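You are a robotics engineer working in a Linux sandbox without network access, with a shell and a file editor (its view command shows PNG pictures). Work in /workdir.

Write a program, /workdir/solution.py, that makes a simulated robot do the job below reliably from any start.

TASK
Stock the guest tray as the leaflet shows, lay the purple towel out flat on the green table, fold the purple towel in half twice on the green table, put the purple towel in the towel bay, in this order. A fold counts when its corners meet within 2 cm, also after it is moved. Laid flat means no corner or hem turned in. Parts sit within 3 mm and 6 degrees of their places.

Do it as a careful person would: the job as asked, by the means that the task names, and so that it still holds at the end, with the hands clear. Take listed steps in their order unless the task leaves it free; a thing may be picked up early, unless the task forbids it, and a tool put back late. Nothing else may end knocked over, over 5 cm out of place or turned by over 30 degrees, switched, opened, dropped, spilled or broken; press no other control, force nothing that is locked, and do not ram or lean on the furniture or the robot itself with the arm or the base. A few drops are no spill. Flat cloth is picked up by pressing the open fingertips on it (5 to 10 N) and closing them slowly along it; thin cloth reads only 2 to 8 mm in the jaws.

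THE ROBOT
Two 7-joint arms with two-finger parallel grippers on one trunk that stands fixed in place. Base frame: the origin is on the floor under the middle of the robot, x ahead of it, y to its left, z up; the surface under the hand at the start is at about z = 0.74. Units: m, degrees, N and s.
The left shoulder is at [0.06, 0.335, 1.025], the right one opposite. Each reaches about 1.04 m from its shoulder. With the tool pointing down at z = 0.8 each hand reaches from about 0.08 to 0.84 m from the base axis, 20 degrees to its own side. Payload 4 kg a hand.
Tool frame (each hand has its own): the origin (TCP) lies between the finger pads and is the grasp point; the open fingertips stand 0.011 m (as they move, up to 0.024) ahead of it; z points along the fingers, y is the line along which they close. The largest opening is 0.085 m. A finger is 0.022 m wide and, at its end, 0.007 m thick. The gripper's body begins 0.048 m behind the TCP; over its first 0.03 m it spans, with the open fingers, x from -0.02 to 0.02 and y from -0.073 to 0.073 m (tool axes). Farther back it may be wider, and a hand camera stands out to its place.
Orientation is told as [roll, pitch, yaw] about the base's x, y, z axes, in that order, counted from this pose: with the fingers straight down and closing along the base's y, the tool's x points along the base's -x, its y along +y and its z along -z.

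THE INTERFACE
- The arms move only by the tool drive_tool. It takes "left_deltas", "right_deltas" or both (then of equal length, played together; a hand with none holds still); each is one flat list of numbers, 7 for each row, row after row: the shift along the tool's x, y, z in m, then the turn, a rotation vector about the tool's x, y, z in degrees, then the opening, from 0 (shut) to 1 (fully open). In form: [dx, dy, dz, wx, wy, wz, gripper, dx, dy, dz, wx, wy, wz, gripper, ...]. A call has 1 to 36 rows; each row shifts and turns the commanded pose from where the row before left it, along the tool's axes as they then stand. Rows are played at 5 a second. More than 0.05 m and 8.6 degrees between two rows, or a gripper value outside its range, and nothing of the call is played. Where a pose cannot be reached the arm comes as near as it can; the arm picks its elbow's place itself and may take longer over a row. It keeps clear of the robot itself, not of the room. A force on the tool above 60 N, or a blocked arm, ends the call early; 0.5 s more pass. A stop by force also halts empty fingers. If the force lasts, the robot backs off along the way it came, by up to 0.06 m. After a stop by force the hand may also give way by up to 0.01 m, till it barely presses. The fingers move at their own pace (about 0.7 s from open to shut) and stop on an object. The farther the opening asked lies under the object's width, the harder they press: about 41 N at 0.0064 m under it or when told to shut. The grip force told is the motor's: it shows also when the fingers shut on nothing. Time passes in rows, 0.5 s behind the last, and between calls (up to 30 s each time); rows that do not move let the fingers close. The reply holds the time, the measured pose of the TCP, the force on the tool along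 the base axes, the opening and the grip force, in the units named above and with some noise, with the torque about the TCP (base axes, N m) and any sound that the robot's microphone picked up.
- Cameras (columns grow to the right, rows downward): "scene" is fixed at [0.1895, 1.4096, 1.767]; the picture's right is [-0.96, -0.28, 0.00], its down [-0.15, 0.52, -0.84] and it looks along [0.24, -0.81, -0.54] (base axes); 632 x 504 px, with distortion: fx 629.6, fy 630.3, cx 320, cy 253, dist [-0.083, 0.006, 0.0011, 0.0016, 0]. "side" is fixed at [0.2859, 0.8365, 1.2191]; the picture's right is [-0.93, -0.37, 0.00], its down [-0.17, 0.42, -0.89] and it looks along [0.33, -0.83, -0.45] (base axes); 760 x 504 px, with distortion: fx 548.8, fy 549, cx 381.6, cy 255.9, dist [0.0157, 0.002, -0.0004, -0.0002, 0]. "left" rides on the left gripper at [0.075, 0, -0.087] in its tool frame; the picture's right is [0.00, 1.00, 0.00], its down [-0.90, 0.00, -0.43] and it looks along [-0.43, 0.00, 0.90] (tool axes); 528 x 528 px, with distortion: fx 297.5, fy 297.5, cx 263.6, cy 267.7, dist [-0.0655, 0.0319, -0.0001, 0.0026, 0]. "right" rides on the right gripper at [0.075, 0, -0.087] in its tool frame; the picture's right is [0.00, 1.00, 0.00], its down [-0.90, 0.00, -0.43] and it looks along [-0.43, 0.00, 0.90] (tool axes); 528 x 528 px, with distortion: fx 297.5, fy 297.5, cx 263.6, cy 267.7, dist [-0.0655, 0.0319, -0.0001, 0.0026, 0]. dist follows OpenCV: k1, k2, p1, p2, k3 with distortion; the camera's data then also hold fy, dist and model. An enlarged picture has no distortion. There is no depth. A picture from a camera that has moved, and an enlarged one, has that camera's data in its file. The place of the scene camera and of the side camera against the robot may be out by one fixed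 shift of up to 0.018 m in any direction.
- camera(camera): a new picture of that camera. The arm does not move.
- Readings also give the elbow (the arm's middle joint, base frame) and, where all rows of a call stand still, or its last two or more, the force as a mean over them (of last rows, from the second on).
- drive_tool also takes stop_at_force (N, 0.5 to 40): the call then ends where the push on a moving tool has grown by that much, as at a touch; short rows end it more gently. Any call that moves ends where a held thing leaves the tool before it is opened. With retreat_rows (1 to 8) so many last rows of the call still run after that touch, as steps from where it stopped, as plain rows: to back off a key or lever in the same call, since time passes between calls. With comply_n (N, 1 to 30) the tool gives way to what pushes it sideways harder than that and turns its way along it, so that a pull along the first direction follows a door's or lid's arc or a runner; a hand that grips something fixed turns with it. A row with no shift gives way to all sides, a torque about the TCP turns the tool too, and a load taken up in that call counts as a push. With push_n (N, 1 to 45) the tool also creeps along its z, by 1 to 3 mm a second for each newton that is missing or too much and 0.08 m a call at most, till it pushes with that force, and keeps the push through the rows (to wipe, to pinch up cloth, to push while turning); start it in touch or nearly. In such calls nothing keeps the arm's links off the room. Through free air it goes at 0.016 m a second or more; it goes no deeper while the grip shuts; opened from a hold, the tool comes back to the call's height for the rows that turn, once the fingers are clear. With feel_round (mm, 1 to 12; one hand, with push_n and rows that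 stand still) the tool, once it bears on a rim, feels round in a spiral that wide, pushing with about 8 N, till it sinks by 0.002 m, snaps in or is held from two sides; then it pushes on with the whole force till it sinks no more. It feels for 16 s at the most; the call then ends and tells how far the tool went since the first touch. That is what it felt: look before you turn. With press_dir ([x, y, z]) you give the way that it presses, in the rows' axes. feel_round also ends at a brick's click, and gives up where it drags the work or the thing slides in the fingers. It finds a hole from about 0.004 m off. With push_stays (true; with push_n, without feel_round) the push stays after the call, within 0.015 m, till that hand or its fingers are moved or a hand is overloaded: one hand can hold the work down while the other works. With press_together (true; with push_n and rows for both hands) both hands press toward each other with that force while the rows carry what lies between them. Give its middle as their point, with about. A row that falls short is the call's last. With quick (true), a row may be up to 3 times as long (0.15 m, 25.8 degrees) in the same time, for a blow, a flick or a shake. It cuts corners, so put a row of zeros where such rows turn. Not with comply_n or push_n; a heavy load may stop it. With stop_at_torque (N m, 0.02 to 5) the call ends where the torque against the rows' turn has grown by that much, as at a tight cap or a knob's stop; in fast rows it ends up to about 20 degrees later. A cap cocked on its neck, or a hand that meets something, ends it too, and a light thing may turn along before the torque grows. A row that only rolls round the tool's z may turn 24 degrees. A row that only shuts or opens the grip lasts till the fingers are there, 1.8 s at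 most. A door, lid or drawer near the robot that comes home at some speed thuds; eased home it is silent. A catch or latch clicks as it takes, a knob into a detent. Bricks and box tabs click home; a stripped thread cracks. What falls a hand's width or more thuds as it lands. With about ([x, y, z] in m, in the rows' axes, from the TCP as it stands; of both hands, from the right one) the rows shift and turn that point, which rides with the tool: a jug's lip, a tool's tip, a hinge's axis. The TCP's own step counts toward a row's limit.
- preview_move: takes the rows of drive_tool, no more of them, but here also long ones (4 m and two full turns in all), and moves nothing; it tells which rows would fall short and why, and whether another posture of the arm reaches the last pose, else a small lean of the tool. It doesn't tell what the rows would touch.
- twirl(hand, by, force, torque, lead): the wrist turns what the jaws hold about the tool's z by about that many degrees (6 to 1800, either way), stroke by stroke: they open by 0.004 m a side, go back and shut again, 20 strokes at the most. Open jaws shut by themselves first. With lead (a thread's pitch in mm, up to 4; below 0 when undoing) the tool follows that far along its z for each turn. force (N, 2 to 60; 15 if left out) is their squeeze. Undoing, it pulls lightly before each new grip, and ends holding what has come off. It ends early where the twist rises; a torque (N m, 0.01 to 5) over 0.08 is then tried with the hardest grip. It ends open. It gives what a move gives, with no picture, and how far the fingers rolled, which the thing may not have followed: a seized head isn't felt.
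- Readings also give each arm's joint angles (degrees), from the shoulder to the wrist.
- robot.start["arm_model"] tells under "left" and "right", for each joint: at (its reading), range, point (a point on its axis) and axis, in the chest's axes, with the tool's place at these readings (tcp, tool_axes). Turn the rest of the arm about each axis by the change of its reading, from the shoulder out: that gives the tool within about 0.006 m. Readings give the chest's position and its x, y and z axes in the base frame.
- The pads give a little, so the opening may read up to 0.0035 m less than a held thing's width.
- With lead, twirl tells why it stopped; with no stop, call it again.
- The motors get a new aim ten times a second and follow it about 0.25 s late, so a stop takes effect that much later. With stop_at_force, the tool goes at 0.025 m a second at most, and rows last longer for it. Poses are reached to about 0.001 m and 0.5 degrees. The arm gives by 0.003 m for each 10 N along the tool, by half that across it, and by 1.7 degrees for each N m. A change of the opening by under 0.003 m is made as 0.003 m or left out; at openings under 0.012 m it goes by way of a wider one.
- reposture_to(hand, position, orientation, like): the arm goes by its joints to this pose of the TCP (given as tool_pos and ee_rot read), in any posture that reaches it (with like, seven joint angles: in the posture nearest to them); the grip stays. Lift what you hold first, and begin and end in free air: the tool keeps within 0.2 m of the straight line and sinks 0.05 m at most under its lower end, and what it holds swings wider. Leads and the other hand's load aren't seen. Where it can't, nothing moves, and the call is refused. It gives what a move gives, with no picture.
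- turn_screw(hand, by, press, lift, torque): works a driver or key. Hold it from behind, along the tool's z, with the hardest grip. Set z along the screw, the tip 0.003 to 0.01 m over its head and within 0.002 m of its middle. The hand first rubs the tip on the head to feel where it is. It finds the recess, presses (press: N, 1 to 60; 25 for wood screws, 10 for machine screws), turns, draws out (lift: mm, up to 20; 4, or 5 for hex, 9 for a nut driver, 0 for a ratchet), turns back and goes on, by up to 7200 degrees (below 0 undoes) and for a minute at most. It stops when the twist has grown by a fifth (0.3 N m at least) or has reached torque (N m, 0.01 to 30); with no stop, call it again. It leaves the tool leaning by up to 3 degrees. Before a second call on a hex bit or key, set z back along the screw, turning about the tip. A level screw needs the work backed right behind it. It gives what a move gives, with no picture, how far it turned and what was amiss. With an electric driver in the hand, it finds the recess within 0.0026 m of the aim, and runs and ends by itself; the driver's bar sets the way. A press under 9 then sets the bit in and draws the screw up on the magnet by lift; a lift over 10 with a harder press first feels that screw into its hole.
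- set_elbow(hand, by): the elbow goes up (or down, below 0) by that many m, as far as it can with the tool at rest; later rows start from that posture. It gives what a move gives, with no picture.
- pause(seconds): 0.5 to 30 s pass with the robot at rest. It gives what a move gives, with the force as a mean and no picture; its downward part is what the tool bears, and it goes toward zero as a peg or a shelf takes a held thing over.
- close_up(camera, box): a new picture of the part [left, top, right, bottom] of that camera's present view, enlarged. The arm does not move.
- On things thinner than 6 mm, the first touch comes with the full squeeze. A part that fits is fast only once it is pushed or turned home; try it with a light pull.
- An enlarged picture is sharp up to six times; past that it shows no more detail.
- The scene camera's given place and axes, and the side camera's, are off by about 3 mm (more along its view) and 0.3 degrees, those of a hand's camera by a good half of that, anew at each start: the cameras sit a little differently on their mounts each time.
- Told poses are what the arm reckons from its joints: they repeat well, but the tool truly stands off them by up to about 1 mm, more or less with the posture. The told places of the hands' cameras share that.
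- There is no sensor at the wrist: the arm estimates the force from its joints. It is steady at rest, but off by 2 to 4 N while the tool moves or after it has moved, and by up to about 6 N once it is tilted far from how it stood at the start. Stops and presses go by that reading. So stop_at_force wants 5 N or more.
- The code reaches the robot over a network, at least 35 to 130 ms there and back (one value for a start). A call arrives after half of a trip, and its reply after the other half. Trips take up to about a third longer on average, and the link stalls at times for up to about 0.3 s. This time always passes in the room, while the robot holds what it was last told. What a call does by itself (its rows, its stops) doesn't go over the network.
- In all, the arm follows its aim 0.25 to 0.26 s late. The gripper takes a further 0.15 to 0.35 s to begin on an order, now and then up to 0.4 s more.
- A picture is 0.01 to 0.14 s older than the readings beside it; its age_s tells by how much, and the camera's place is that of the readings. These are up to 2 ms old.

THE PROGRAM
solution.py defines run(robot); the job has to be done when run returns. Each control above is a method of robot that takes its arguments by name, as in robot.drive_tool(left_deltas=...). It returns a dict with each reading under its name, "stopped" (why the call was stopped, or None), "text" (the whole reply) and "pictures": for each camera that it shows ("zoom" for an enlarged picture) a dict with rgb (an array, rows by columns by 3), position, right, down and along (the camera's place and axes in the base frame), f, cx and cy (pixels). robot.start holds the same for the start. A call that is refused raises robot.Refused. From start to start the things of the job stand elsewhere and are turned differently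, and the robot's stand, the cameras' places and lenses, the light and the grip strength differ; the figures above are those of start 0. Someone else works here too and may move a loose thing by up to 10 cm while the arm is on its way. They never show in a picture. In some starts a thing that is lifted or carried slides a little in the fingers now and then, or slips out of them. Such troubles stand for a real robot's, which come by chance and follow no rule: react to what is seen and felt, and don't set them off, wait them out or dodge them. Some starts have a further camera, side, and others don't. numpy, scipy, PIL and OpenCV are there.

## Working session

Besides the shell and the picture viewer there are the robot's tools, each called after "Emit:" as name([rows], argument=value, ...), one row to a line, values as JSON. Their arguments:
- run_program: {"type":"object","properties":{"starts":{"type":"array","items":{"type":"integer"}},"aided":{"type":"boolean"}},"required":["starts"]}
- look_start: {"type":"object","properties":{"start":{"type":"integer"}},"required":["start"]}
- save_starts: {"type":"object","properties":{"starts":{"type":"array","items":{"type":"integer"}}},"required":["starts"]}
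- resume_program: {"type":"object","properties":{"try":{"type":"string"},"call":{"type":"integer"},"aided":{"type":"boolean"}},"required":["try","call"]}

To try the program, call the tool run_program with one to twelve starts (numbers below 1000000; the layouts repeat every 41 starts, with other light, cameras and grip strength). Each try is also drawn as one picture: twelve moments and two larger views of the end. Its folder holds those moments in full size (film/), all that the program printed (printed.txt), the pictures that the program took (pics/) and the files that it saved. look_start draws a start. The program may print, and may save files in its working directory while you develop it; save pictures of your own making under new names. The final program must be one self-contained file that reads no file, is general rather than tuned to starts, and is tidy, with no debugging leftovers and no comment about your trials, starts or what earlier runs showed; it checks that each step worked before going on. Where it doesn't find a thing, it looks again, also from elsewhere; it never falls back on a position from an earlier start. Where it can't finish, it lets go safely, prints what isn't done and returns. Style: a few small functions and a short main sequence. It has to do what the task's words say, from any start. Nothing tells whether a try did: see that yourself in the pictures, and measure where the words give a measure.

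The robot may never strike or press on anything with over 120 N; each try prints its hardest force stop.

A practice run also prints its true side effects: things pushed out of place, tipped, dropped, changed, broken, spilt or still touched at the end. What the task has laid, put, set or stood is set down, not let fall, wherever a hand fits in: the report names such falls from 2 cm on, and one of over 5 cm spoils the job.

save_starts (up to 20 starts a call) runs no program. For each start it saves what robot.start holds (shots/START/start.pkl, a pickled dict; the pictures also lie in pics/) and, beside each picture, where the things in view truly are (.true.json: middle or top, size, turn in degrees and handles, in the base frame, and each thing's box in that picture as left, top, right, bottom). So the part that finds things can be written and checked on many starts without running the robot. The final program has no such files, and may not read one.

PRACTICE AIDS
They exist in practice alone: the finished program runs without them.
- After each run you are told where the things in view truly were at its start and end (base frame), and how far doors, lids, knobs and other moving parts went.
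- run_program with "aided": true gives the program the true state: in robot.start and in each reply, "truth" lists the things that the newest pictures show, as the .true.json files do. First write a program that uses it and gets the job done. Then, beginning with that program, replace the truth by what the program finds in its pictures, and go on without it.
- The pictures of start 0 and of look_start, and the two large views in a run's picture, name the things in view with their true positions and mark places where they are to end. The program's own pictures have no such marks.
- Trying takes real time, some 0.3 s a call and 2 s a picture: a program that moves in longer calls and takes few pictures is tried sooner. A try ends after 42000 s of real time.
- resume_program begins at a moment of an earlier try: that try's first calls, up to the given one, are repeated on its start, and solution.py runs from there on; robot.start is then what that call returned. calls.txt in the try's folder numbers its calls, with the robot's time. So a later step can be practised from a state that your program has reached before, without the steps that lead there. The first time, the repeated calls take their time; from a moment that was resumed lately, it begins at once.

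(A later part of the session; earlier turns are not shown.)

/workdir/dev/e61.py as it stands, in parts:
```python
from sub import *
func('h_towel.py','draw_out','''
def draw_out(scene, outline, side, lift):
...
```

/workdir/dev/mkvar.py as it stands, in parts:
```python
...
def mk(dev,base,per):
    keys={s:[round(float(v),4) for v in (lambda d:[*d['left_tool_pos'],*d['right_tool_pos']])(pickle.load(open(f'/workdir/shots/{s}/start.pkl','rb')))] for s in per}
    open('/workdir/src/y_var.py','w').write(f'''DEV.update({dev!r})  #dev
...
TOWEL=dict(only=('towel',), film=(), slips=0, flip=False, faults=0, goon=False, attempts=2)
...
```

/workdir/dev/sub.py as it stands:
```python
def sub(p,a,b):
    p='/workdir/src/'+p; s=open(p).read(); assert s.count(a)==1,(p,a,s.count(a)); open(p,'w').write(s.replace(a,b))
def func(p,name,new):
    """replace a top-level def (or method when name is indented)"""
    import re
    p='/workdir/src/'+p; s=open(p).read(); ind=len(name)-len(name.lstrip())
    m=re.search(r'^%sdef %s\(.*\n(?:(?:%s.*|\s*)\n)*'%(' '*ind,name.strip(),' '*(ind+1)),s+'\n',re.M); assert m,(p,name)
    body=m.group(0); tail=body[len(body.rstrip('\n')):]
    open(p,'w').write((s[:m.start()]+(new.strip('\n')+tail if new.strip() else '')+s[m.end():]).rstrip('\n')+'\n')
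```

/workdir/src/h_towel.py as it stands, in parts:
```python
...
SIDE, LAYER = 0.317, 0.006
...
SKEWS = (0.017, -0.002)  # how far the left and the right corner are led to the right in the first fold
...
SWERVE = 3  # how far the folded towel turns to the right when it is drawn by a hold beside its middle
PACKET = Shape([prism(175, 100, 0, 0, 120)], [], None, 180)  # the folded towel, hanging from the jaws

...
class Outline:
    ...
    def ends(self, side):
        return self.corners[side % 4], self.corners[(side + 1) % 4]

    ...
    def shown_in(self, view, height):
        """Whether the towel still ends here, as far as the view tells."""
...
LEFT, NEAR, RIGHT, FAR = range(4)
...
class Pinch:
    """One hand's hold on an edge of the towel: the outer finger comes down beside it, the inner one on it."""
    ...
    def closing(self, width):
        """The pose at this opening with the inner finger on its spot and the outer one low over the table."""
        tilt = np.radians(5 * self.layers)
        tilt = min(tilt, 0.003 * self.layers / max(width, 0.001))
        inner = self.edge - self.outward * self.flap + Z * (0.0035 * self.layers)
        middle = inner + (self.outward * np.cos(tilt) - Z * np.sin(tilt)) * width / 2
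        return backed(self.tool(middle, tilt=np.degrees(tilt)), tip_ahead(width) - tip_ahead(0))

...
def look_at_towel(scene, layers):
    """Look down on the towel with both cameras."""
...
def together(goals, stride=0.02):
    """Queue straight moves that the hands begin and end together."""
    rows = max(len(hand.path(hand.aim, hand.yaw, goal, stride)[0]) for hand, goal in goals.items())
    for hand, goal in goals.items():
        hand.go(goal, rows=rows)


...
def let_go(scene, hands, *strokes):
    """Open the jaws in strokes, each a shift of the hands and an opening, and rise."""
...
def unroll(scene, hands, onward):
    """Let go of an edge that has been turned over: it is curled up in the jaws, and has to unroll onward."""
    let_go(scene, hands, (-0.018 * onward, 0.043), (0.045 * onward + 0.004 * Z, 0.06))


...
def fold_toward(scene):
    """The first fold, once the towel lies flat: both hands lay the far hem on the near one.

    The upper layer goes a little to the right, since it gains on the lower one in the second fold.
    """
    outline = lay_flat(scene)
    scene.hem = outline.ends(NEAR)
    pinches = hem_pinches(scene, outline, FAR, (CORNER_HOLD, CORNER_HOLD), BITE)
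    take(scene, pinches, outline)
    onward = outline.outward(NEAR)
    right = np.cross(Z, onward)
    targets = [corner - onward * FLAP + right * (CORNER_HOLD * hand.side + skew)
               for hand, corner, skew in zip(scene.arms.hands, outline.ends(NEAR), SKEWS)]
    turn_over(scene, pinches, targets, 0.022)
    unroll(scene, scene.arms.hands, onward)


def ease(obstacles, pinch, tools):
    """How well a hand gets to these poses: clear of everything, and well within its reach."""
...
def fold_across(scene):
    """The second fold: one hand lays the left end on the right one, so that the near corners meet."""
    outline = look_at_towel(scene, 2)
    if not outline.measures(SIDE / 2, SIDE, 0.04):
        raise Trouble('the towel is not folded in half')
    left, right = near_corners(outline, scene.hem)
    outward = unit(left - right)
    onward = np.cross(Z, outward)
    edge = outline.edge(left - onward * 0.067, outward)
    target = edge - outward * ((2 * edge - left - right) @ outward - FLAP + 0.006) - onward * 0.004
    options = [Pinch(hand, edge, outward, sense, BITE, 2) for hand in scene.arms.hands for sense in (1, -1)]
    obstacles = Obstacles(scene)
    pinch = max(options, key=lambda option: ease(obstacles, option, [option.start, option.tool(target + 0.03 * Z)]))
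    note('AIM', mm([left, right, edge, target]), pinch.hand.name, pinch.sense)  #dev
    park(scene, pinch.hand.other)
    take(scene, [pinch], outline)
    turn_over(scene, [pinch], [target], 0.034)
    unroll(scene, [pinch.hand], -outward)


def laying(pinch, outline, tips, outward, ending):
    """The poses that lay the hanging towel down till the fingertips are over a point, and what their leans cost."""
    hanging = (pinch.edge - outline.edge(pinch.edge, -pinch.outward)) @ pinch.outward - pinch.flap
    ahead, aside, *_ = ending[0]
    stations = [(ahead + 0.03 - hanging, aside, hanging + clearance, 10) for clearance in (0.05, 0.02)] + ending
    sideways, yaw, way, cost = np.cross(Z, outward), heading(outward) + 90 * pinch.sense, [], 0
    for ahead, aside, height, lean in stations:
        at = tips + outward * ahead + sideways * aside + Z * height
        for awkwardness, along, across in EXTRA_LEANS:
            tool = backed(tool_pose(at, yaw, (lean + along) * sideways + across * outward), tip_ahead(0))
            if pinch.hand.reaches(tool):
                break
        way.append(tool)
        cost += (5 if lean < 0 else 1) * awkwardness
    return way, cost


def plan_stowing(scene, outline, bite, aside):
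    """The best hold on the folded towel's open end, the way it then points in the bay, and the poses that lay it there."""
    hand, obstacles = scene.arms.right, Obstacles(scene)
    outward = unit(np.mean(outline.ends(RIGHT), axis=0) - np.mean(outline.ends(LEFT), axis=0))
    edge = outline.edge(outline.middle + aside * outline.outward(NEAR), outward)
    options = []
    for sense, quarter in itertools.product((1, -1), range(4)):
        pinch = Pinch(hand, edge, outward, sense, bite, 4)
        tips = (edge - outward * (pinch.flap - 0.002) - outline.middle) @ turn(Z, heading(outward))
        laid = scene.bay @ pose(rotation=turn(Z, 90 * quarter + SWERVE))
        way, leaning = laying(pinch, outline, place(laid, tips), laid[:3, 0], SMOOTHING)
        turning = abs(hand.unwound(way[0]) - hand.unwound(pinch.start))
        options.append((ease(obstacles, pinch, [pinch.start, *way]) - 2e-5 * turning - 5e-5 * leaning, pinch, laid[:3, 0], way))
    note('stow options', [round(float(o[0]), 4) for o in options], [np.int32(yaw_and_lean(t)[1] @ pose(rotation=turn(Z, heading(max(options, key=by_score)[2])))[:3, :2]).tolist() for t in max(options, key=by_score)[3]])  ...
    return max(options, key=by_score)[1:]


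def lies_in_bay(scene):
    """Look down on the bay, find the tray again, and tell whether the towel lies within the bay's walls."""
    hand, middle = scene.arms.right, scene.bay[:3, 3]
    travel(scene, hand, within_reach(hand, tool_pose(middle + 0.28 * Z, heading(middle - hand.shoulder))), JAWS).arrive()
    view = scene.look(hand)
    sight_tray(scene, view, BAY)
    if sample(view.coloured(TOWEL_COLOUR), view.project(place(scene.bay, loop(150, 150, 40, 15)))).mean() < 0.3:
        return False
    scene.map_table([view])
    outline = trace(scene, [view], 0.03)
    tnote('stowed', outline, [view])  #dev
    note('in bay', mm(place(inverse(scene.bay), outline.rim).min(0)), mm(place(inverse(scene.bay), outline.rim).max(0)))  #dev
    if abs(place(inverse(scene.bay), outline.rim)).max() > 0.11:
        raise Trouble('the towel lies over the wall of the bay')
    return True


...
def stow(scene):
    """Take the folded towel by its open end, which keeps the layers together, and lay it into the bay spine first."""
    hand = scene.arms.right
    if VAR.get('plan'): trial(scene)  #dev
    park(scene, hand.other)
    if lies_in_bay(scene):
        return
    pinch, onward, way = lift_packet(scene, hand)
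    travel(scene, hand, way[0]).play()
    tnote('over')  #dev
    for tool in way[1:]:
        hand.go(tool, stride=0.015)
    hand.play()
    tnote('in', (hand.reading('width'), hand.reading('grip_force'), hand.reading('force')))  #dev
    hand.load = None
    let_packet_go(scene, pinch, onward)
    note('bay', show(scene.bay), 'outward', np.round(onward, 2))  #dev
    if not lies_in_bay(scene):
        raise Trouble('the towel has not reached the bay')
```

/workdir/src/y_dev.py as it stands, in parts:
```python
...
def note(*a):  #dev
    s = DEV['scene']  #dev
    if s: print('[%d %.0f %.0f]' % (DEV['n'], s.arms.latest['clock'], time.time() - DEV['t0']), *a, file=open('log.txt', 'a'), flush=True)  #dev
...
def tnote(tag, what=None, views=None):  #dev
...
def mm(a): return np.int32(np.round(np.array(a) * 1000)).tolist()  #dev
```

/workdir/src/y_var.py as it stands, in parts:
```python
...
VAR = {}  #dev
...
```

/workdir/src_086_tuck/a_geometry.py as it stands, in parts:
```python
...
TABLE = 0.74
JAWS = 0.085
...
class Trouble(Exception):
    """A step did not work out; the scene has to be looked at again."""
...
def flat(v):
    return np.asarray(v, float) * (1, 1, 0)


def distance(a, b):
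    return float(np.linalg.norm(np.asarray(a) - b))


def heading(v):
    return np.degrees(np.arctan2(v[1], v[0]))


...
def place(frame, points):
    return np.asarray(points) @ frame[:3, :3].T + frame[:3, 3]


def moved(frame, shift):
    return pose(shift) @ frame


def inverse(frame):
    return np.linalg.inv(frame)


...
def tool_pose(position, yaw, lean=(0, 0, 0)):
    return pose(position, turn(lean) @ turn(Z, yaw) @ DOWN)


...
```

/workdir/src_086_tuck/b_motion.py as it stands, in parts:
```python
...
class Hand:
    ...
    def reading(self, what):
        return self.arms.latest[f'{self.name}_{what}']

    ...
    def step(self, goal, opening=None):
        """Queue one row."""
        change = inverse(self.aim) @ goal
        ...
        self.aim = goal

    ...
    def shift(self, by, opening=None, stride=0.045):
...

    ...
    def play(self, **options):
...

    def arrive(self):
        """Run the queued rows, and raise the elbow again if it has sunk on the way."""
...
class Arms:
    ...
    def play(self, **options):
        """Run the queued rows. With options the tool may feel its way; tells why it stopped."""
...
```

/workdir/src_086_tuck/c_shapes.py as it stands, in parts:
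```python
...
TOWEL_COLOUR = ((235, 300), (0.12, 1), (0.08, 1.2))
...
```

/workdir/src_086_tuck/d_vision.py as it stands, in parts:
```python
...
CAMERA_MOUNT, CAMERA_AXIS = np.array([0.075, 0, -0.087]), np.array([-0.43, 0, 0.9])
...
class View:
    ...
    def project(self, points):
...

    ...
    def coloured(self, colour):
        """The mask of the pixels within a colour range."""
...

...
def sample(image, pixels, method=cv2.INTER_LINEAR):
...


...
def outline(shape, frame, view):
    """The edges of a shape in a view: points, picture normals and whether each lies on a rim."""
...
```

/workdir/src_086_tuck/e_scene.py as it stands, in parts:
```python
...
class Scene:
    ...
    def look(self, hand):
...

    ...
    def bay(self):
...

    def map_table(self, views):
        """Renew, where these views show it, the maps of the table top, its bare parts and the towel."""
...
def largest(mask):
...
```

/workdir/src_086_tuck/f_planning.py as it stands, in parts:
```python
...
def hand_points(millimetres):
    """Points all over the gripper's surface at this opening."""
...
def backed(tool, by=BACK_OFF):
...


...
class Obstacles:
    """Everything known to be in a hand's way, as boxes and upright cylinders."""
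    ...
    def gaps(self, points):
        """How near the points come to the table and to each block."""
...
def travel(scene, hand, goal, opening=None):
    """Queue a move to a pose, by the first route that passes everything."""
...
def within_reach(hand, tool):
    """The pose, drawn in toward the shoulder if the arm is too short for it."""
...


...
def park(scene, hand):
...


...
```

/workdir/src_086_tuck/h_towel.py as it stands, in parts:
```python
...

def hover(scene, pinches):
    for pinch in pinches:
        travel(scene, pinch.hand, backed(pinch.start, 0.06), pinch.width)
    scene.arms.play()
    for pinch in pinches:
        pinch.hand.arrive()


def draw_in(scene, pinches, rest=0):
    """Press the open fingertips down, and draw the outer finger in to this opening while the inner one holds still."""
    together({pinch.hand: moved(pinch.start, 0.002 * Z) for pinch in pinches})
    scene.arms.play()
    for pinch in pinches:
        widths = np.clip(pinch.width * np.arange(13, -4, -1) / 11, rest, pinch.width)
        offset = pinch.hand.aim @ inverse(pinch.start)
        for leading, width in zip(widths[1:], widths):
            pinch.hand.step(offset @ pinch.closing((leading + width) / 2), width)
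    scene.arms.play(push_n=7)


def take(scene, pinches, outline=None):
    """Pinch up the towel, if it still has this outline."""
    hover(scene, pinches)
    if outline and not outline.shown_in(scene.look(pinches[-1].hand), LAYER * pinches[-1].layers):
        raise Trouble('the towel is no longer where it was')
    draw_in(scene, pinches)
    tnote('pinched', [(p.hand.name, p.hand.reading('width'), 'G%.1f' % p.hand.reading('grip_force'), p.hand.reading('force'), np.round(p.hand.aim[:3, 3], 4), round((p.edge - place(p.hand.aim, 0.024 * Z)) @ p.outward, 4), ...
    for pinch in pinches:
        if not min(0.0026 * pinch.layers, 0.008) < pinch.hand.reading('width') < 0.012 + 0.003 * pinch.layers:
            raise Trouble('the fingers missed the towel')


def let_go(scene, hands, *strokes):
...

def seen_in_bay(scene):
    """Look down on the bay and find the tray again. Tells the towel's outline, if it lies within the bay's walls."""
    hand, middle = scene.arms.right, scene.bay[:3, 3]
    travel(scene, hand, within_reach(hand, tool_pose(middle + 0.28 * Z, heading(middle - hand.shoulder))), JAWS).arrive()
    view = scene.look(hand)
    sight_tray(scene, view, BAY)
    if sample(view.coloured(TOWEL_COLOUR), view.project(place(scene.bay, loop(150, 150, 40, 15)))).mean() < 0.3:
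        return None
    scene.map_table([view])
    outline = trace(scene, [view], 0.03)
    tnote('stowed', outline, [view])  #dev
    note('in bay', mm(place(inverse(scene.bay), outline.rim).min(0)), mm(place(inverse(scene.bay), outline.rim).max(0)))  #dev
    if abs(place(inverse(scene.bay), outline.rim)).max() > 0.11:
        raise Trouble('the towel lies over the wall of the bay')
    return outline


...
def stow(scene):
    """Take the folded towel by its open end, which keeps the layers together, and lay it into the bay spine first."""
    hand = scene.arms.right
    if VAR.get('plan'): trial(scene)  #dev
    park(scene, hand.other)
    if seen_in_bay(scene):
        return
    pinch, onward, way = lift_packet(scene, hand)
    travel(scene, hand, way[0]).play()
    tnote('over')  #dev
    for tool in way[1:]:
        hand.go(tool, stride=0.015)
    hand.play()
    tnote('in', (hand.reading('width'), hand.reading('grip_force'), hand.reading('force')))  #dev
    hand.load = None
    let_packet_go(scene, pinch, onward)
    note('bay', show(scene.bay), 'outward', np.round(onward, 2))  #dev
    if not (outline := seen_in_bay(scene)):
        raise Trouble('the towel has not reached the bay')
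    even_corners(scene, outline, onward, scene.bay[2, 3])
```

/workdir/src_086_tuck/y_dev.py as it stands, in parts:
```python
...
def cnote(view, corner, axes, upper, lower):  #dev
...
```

```bash
cd /workdir && grep -n "BAY\|TRAY" src/c_shapes.py && cd dev && cat > e92.py <<'EOF'
from sub import *
func('h_towel.py','take','''
def hover(scene, pinches):
    for pinch in pinches:
        travel(scene, pinch.hand, backed(pinch.start, 0.06), pinch.width)
    scene.arms.play()
    for pinch in pinches:
        pinch.hand.arrive()


def draw_in(scene, pinches, **options):
    """Bring the open fingertips down, and draw the outer finger in while the inner one holds still."""
    together({pinch.hand: moved(pinch.start, 0.002 * Z) for pinch in pinches})
    scene.arms.play()
    for pinch in pinches:
        widths = pinch.width * np.clip(np.arange(13, -4, -1) / 11, 0, 1)
        offset = pinch.hand.aim @ inverse(pinch.start)
        for leading, width in zip(widths[1:], widths):
            pinch.hand.step(offset @ pinch.closing((leading + width) / 2), width)
    scene.arms.play(**options)
    tnote('pinched' if options else 'nipped', [(p.hand.name, p.hand.reading('width'), 'G%.1f' % p.hand.reading('grip_force'), p.hand.reading('force'), np.round(p.hand.aim[:3, 3], 4), round((p.edge - place(p.hand.aim, 0.024 * Z)) @ p.outward, 4), p.hand.reading('joint angles')) for p in pinches])  #dev


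def take(scene, pinches, outline=None):
    """Pinch up the towel, if it still has this outline."""
    hover(scene, pinches)
    if outline and not outline.shown_in(scene.look(pinches[-1].hand), LAYER * pinches[-1].layers):
        raise Trouble('the towel is no longer where it was')
    draw_in(scene, pinches, push_n=7)
    for pinch in pinches:
        if not min(0.0026 * pinch.layers, 0.008) < pinch.hand.reading('width') < 0.012 + 0.003 * pinch.layers:
            raise Trouble('the fingers missed the towel')
''')
sub('h_towel.py','outline.ends(NEAR), SKEWS)]\n','outline.ends(NEAR), SKEWS)]\n    targets = [t + right * (a - b) for t, a, b in zip(targets, VAR.get(\'skews\', SKEWS), SKEWS)]  #dev\n')
sub('h_towel.py','''    unroll(scene, [pinch.hand], -outward)

''','''    unroll(scene, [pinch.hand], -outward)
    if VAR.get('table'): outline = look_at_towel(scene, 4); park(scene, scene.arms.left); even_corners(scene, outline, -outward, TABLE)  #dev


def layer_corners(scene, hand, corner, axes):
    """Look straight down on the folded towel's corners. Tells where the top one is, and the lower one that stands out most."""
    tool = tool_pose(corner + 0.15 * Z, heading(corner - hand.shoulder) + 90 * hand.side)
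    travel(scene, hand, within_reach(hand, moved(tool, flat(corner - place(tool, CAMERA_MOUNT)))), JAWS).arrive()
    view, steps = scene.look(hand), np.arange(-0.06, 0.025, 0.001)
    points = corner + steps[:, None, None] * axes[0] + steps[:, None] * axes[1]
    towel = largest(sample(view.coloured(TOWEL_COLOUR), view.project(points)) > 0.5)
    shade = ndimage.gaussian_filter(sample(view.rgb, view.project(points))[..., 1], 0.7)
    top = largest(towel & (shade > 0.9 * ndimage.maximum_filter(shade * ndimage.binary_erosion(towel), 7)))
    upper, *lower = (points[mask][(points[mask] @ weights @ [1, 1]).argmax()]
                     for mask, weights in ((top, axes.T), (towel, axes.T * (2, 1)), (towel, axes.T * (1, 2))))
    cnote(view, corner, axes, upper, lower)  #dev
    return upper, max(lower, key=lambda point: distance(point, upper))


def tug(scene, pinch, pull):
    """Nip the top layer without pressing on the others, and draw it along if the jaws hold no more than that."""
    hand = pinch.hand
    hover(scene, [pinch])
    draw_in(scene, [pinch])
    if ONE_LAYER[0] < hand.reading('width') < ONE_LAYER[1]:
        hand.shift(0.008 * Z, stride=0.004).shift(pull, stride=0.004).shift(-0.005 * Z, stride=0.004)
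    let_go(scene, [hand], (0.031 * pinch.outward, 0.05))


def even_corners(scene, outline, open_end, floor):
    """Tug at the top layer of the folded towel for as long as its corner falls far short of a lower one."""
    hand, axes = scene.arms.right, np.array([open_end, np.cross(open_end, Z)])
    corner = flat(max(outline.corners, key=lambda corner: corner @ axes.sum(0))) + Z * (floor + 0.014)
    for height in (*TUG_HEIGHTS, None):
        upper, lower = layer_corners(scene, hand, corner, axes)
        if distance(upper, lower) < VAR.get('limit', 0.018) or not height:
            break
        outward, along = sorted(axes, key=lambda axis: (upper - lower) @ axis)
        edge, obstacles = flat(upper - 0.02 * along) + Z * (floor + height), Obstacles(scene)
        pull = (lower - upper) * (1 - 0.003 / distance(upper, lower))
        options = [Pinch(hand, edge, outward, sense, 0.046, 0) for sense in (1, -1)]
        pinch = max(options, key=lambda option: ease(obstacles, option, [option.start, moved(option.start, pull)]))
        note('TUG', height, mm(pull @ axes.T), round(ease(obstacles, pinch, [pinch.start, moved(pinch.start, pull)]), 4), mm(obstacles.gaps(place(pinch.start, hand_points(46)))), mm(place(inverse(scene.bay), upper)))  #dev
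        with suppress(Trouble):
            tug(scene, pinch, pull)

''')
sub('h_towel.py','''def lies_in_bay(scene):
    """Look down on the bay, find the tray again, and tell whether the towel lies within the bay's walls."""''','''def seen_in_bay(scene):
    """Look down on the bay and find the tray again. Tells the towel's outline, if it lies within the bay's walls."""''')
sub('h_towel.py','        return False\n    scene.map_table([view])','        return None\n    scene.map_table([view])')
sub('h_towel.py',"over the wall of the bay')\n    return True","over the wall of the bay')\n    return outline")
sub('h_towel.py','    if lies_in_bay(scene):','    if seen_in_bay(scene):')
sub('h_towel.py',"""    if not lies_in_bay(scene):
        raise Trouble('the towel has not reached the bay')""","""    if not (outline := seen_in_bay(scene)):
        raise Trouble('the towel has not reached the bay')
    even_corners(scene, outline, onward, scene.bay[2, 3])""")
sub('h_towel.py',"PACKET = Shape","TUG_HEIGHTS = (0.02, 0.018, 0.016)  # how high over the floor the fingertips nip the top layer, at each attempt\nONE_LAYER = (0.0025, 0.0065)  # what the jaws read on it\nPACKET = Shape")
EOF
python3 e92.py; tail -5 ../src_086_tuck/y_dev.py >> ../src/y_dev.py; tail -6 ../src/y_dev.py | cut -c1-150; sed -n 1,112p ../src/c_shapes.py | grep -n -A14 "^TRAY_TOP\|^TRAY ="
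```

```text
85:TRAY_TOP = 26
86:CUP_HOLE, DISH_RECESS, BAY = (-62, 135), (-58, 66), (0, -70)
88:TRAY = Shape([prism(210, 350, 0.5, 0, TRAY_TOP)],
89:             [ring(57.6, TRAY_TOP, CUP_HOLE), loop(75.6, 51.6, 0, TRAY_TOP, DISH_RECESS), loop(198, 198, 0, TRAY_TOP, BAY)]
90:             + [loop(25.6, 19.6, 0, TRAY_TOP, at) for at in BOX_SLOTS]
91:             + [ring(31.5, TRAY_TOP, at) for at in BOTTLE_HOLES], ((15, 58), (0.2, 0.85), (0.15, 1.1)), 360,
92:             [prism(210, 350, 0, 0, 5)] + [prism(*size, 0, 0, TRAY_TOP, at) for size, at in [
def mm(a): return np.int32(np.round(np.array(a) * 1000)).tolist()  #dev
def cnote(view, corner, axes, upper, lower):  #dev
    t = [t for t in DEV.get('truth') or [] if t['name'] == 'purple towel' and 'own_corners' in t]  #dev
    q = np.array(t[0]['own_corners']) if t else np.zeros((4, 3)); l = max(lower, key=lambda point: distance(point, upper))  #dev
    note('CORNERS', repr((mm((l - upper) @ axes.T), mm((upper - q[1]) @ axes.T), mm((q - corner) @ axes.T), mm(q[:, 2] - corner[2] + 0.014), round(cor
    pickle.dump(dict(true=q, corner=corner, axes=axes, views=[(np.uint8(np.clip(view.rgb * 200, 0, 255)), view.position, view.matrix, np.packbits(view
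85:TRAY_TOP = 26
86-CUP_HOLE, DISH_RECESS, BAY = (-62, 135), (-58, 66), (0, -70)
87-BOX_SLOTS, BOTTLE_HOLES = [(12, 142), (72, 142)], [(14, 66), (76, 66)]
88:TRAY = Shape([prism(210, 350, 0.5, 0, TRAY_TOP)],
89-             [ring(57.6, TRAY_TOP, CUP_HOLE), loop(75.6, 51.6, 0, TRAY_TOP, DISH_RECESS), loop(198, 198, 0, TRAY_TOP, BAY)]
90-             + [loop(25.6, 19.6, 0, TRAY_TOP, at) for at in BOX_SLOTS]
91-             + [ring(31.5, TRAY_TOP, at) for at in BOTTLE_HOLES], ((15, 58), (0.2, 0.85), (0.15, 1.1)), 360,
92-             [prism(210, 350, 0, 0, 5)] + [prism(*size, 0, 0, TRAY_TOP, at) for size, at in [
93-                 ((210, 146), (0, 102)), ((210, 6), (0, -172)), ((6, 350), (102, 0)), ((6, 350), (-102, 0))]])
94-BOARD = Shape([prism(200, 300, 0, 0, 7)], [], ((0, 360), (0, 0.3), (0.14, 0.52)), 180)
95-HOLDER = Shape([prism(36, 30, 0, 0, 20)], [], None, 180)
96-TOWEL_COLOUR = ((235, 300), (0.12, 1), (0.08, 1.2))
97-TABLE_COLOUR = ((120, 168), (0.12, 0.32), (0.45, 1.05))
98-
99-
100-def hand_blocks(width):
101-    """Boxes (low corner, high corner) in the tool frame that hold the gripper at this opening."""
102-    inner, tip = width * 500, tip_ahead(width) * 1000
```

```bash
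cd /workdir/dev && python3 -c "
from sub import *
sub('h_towel.py','shift(-0.005 * Z, stride=0.004)','shift(-0.007 * Z, stride=0.004)')
from mkvar import *; mk(dict(TOWEL, attempts=2), dict(skews=(0.007,-0.002), limit=0.016), {})"
```

```text
2237 solution.py
```

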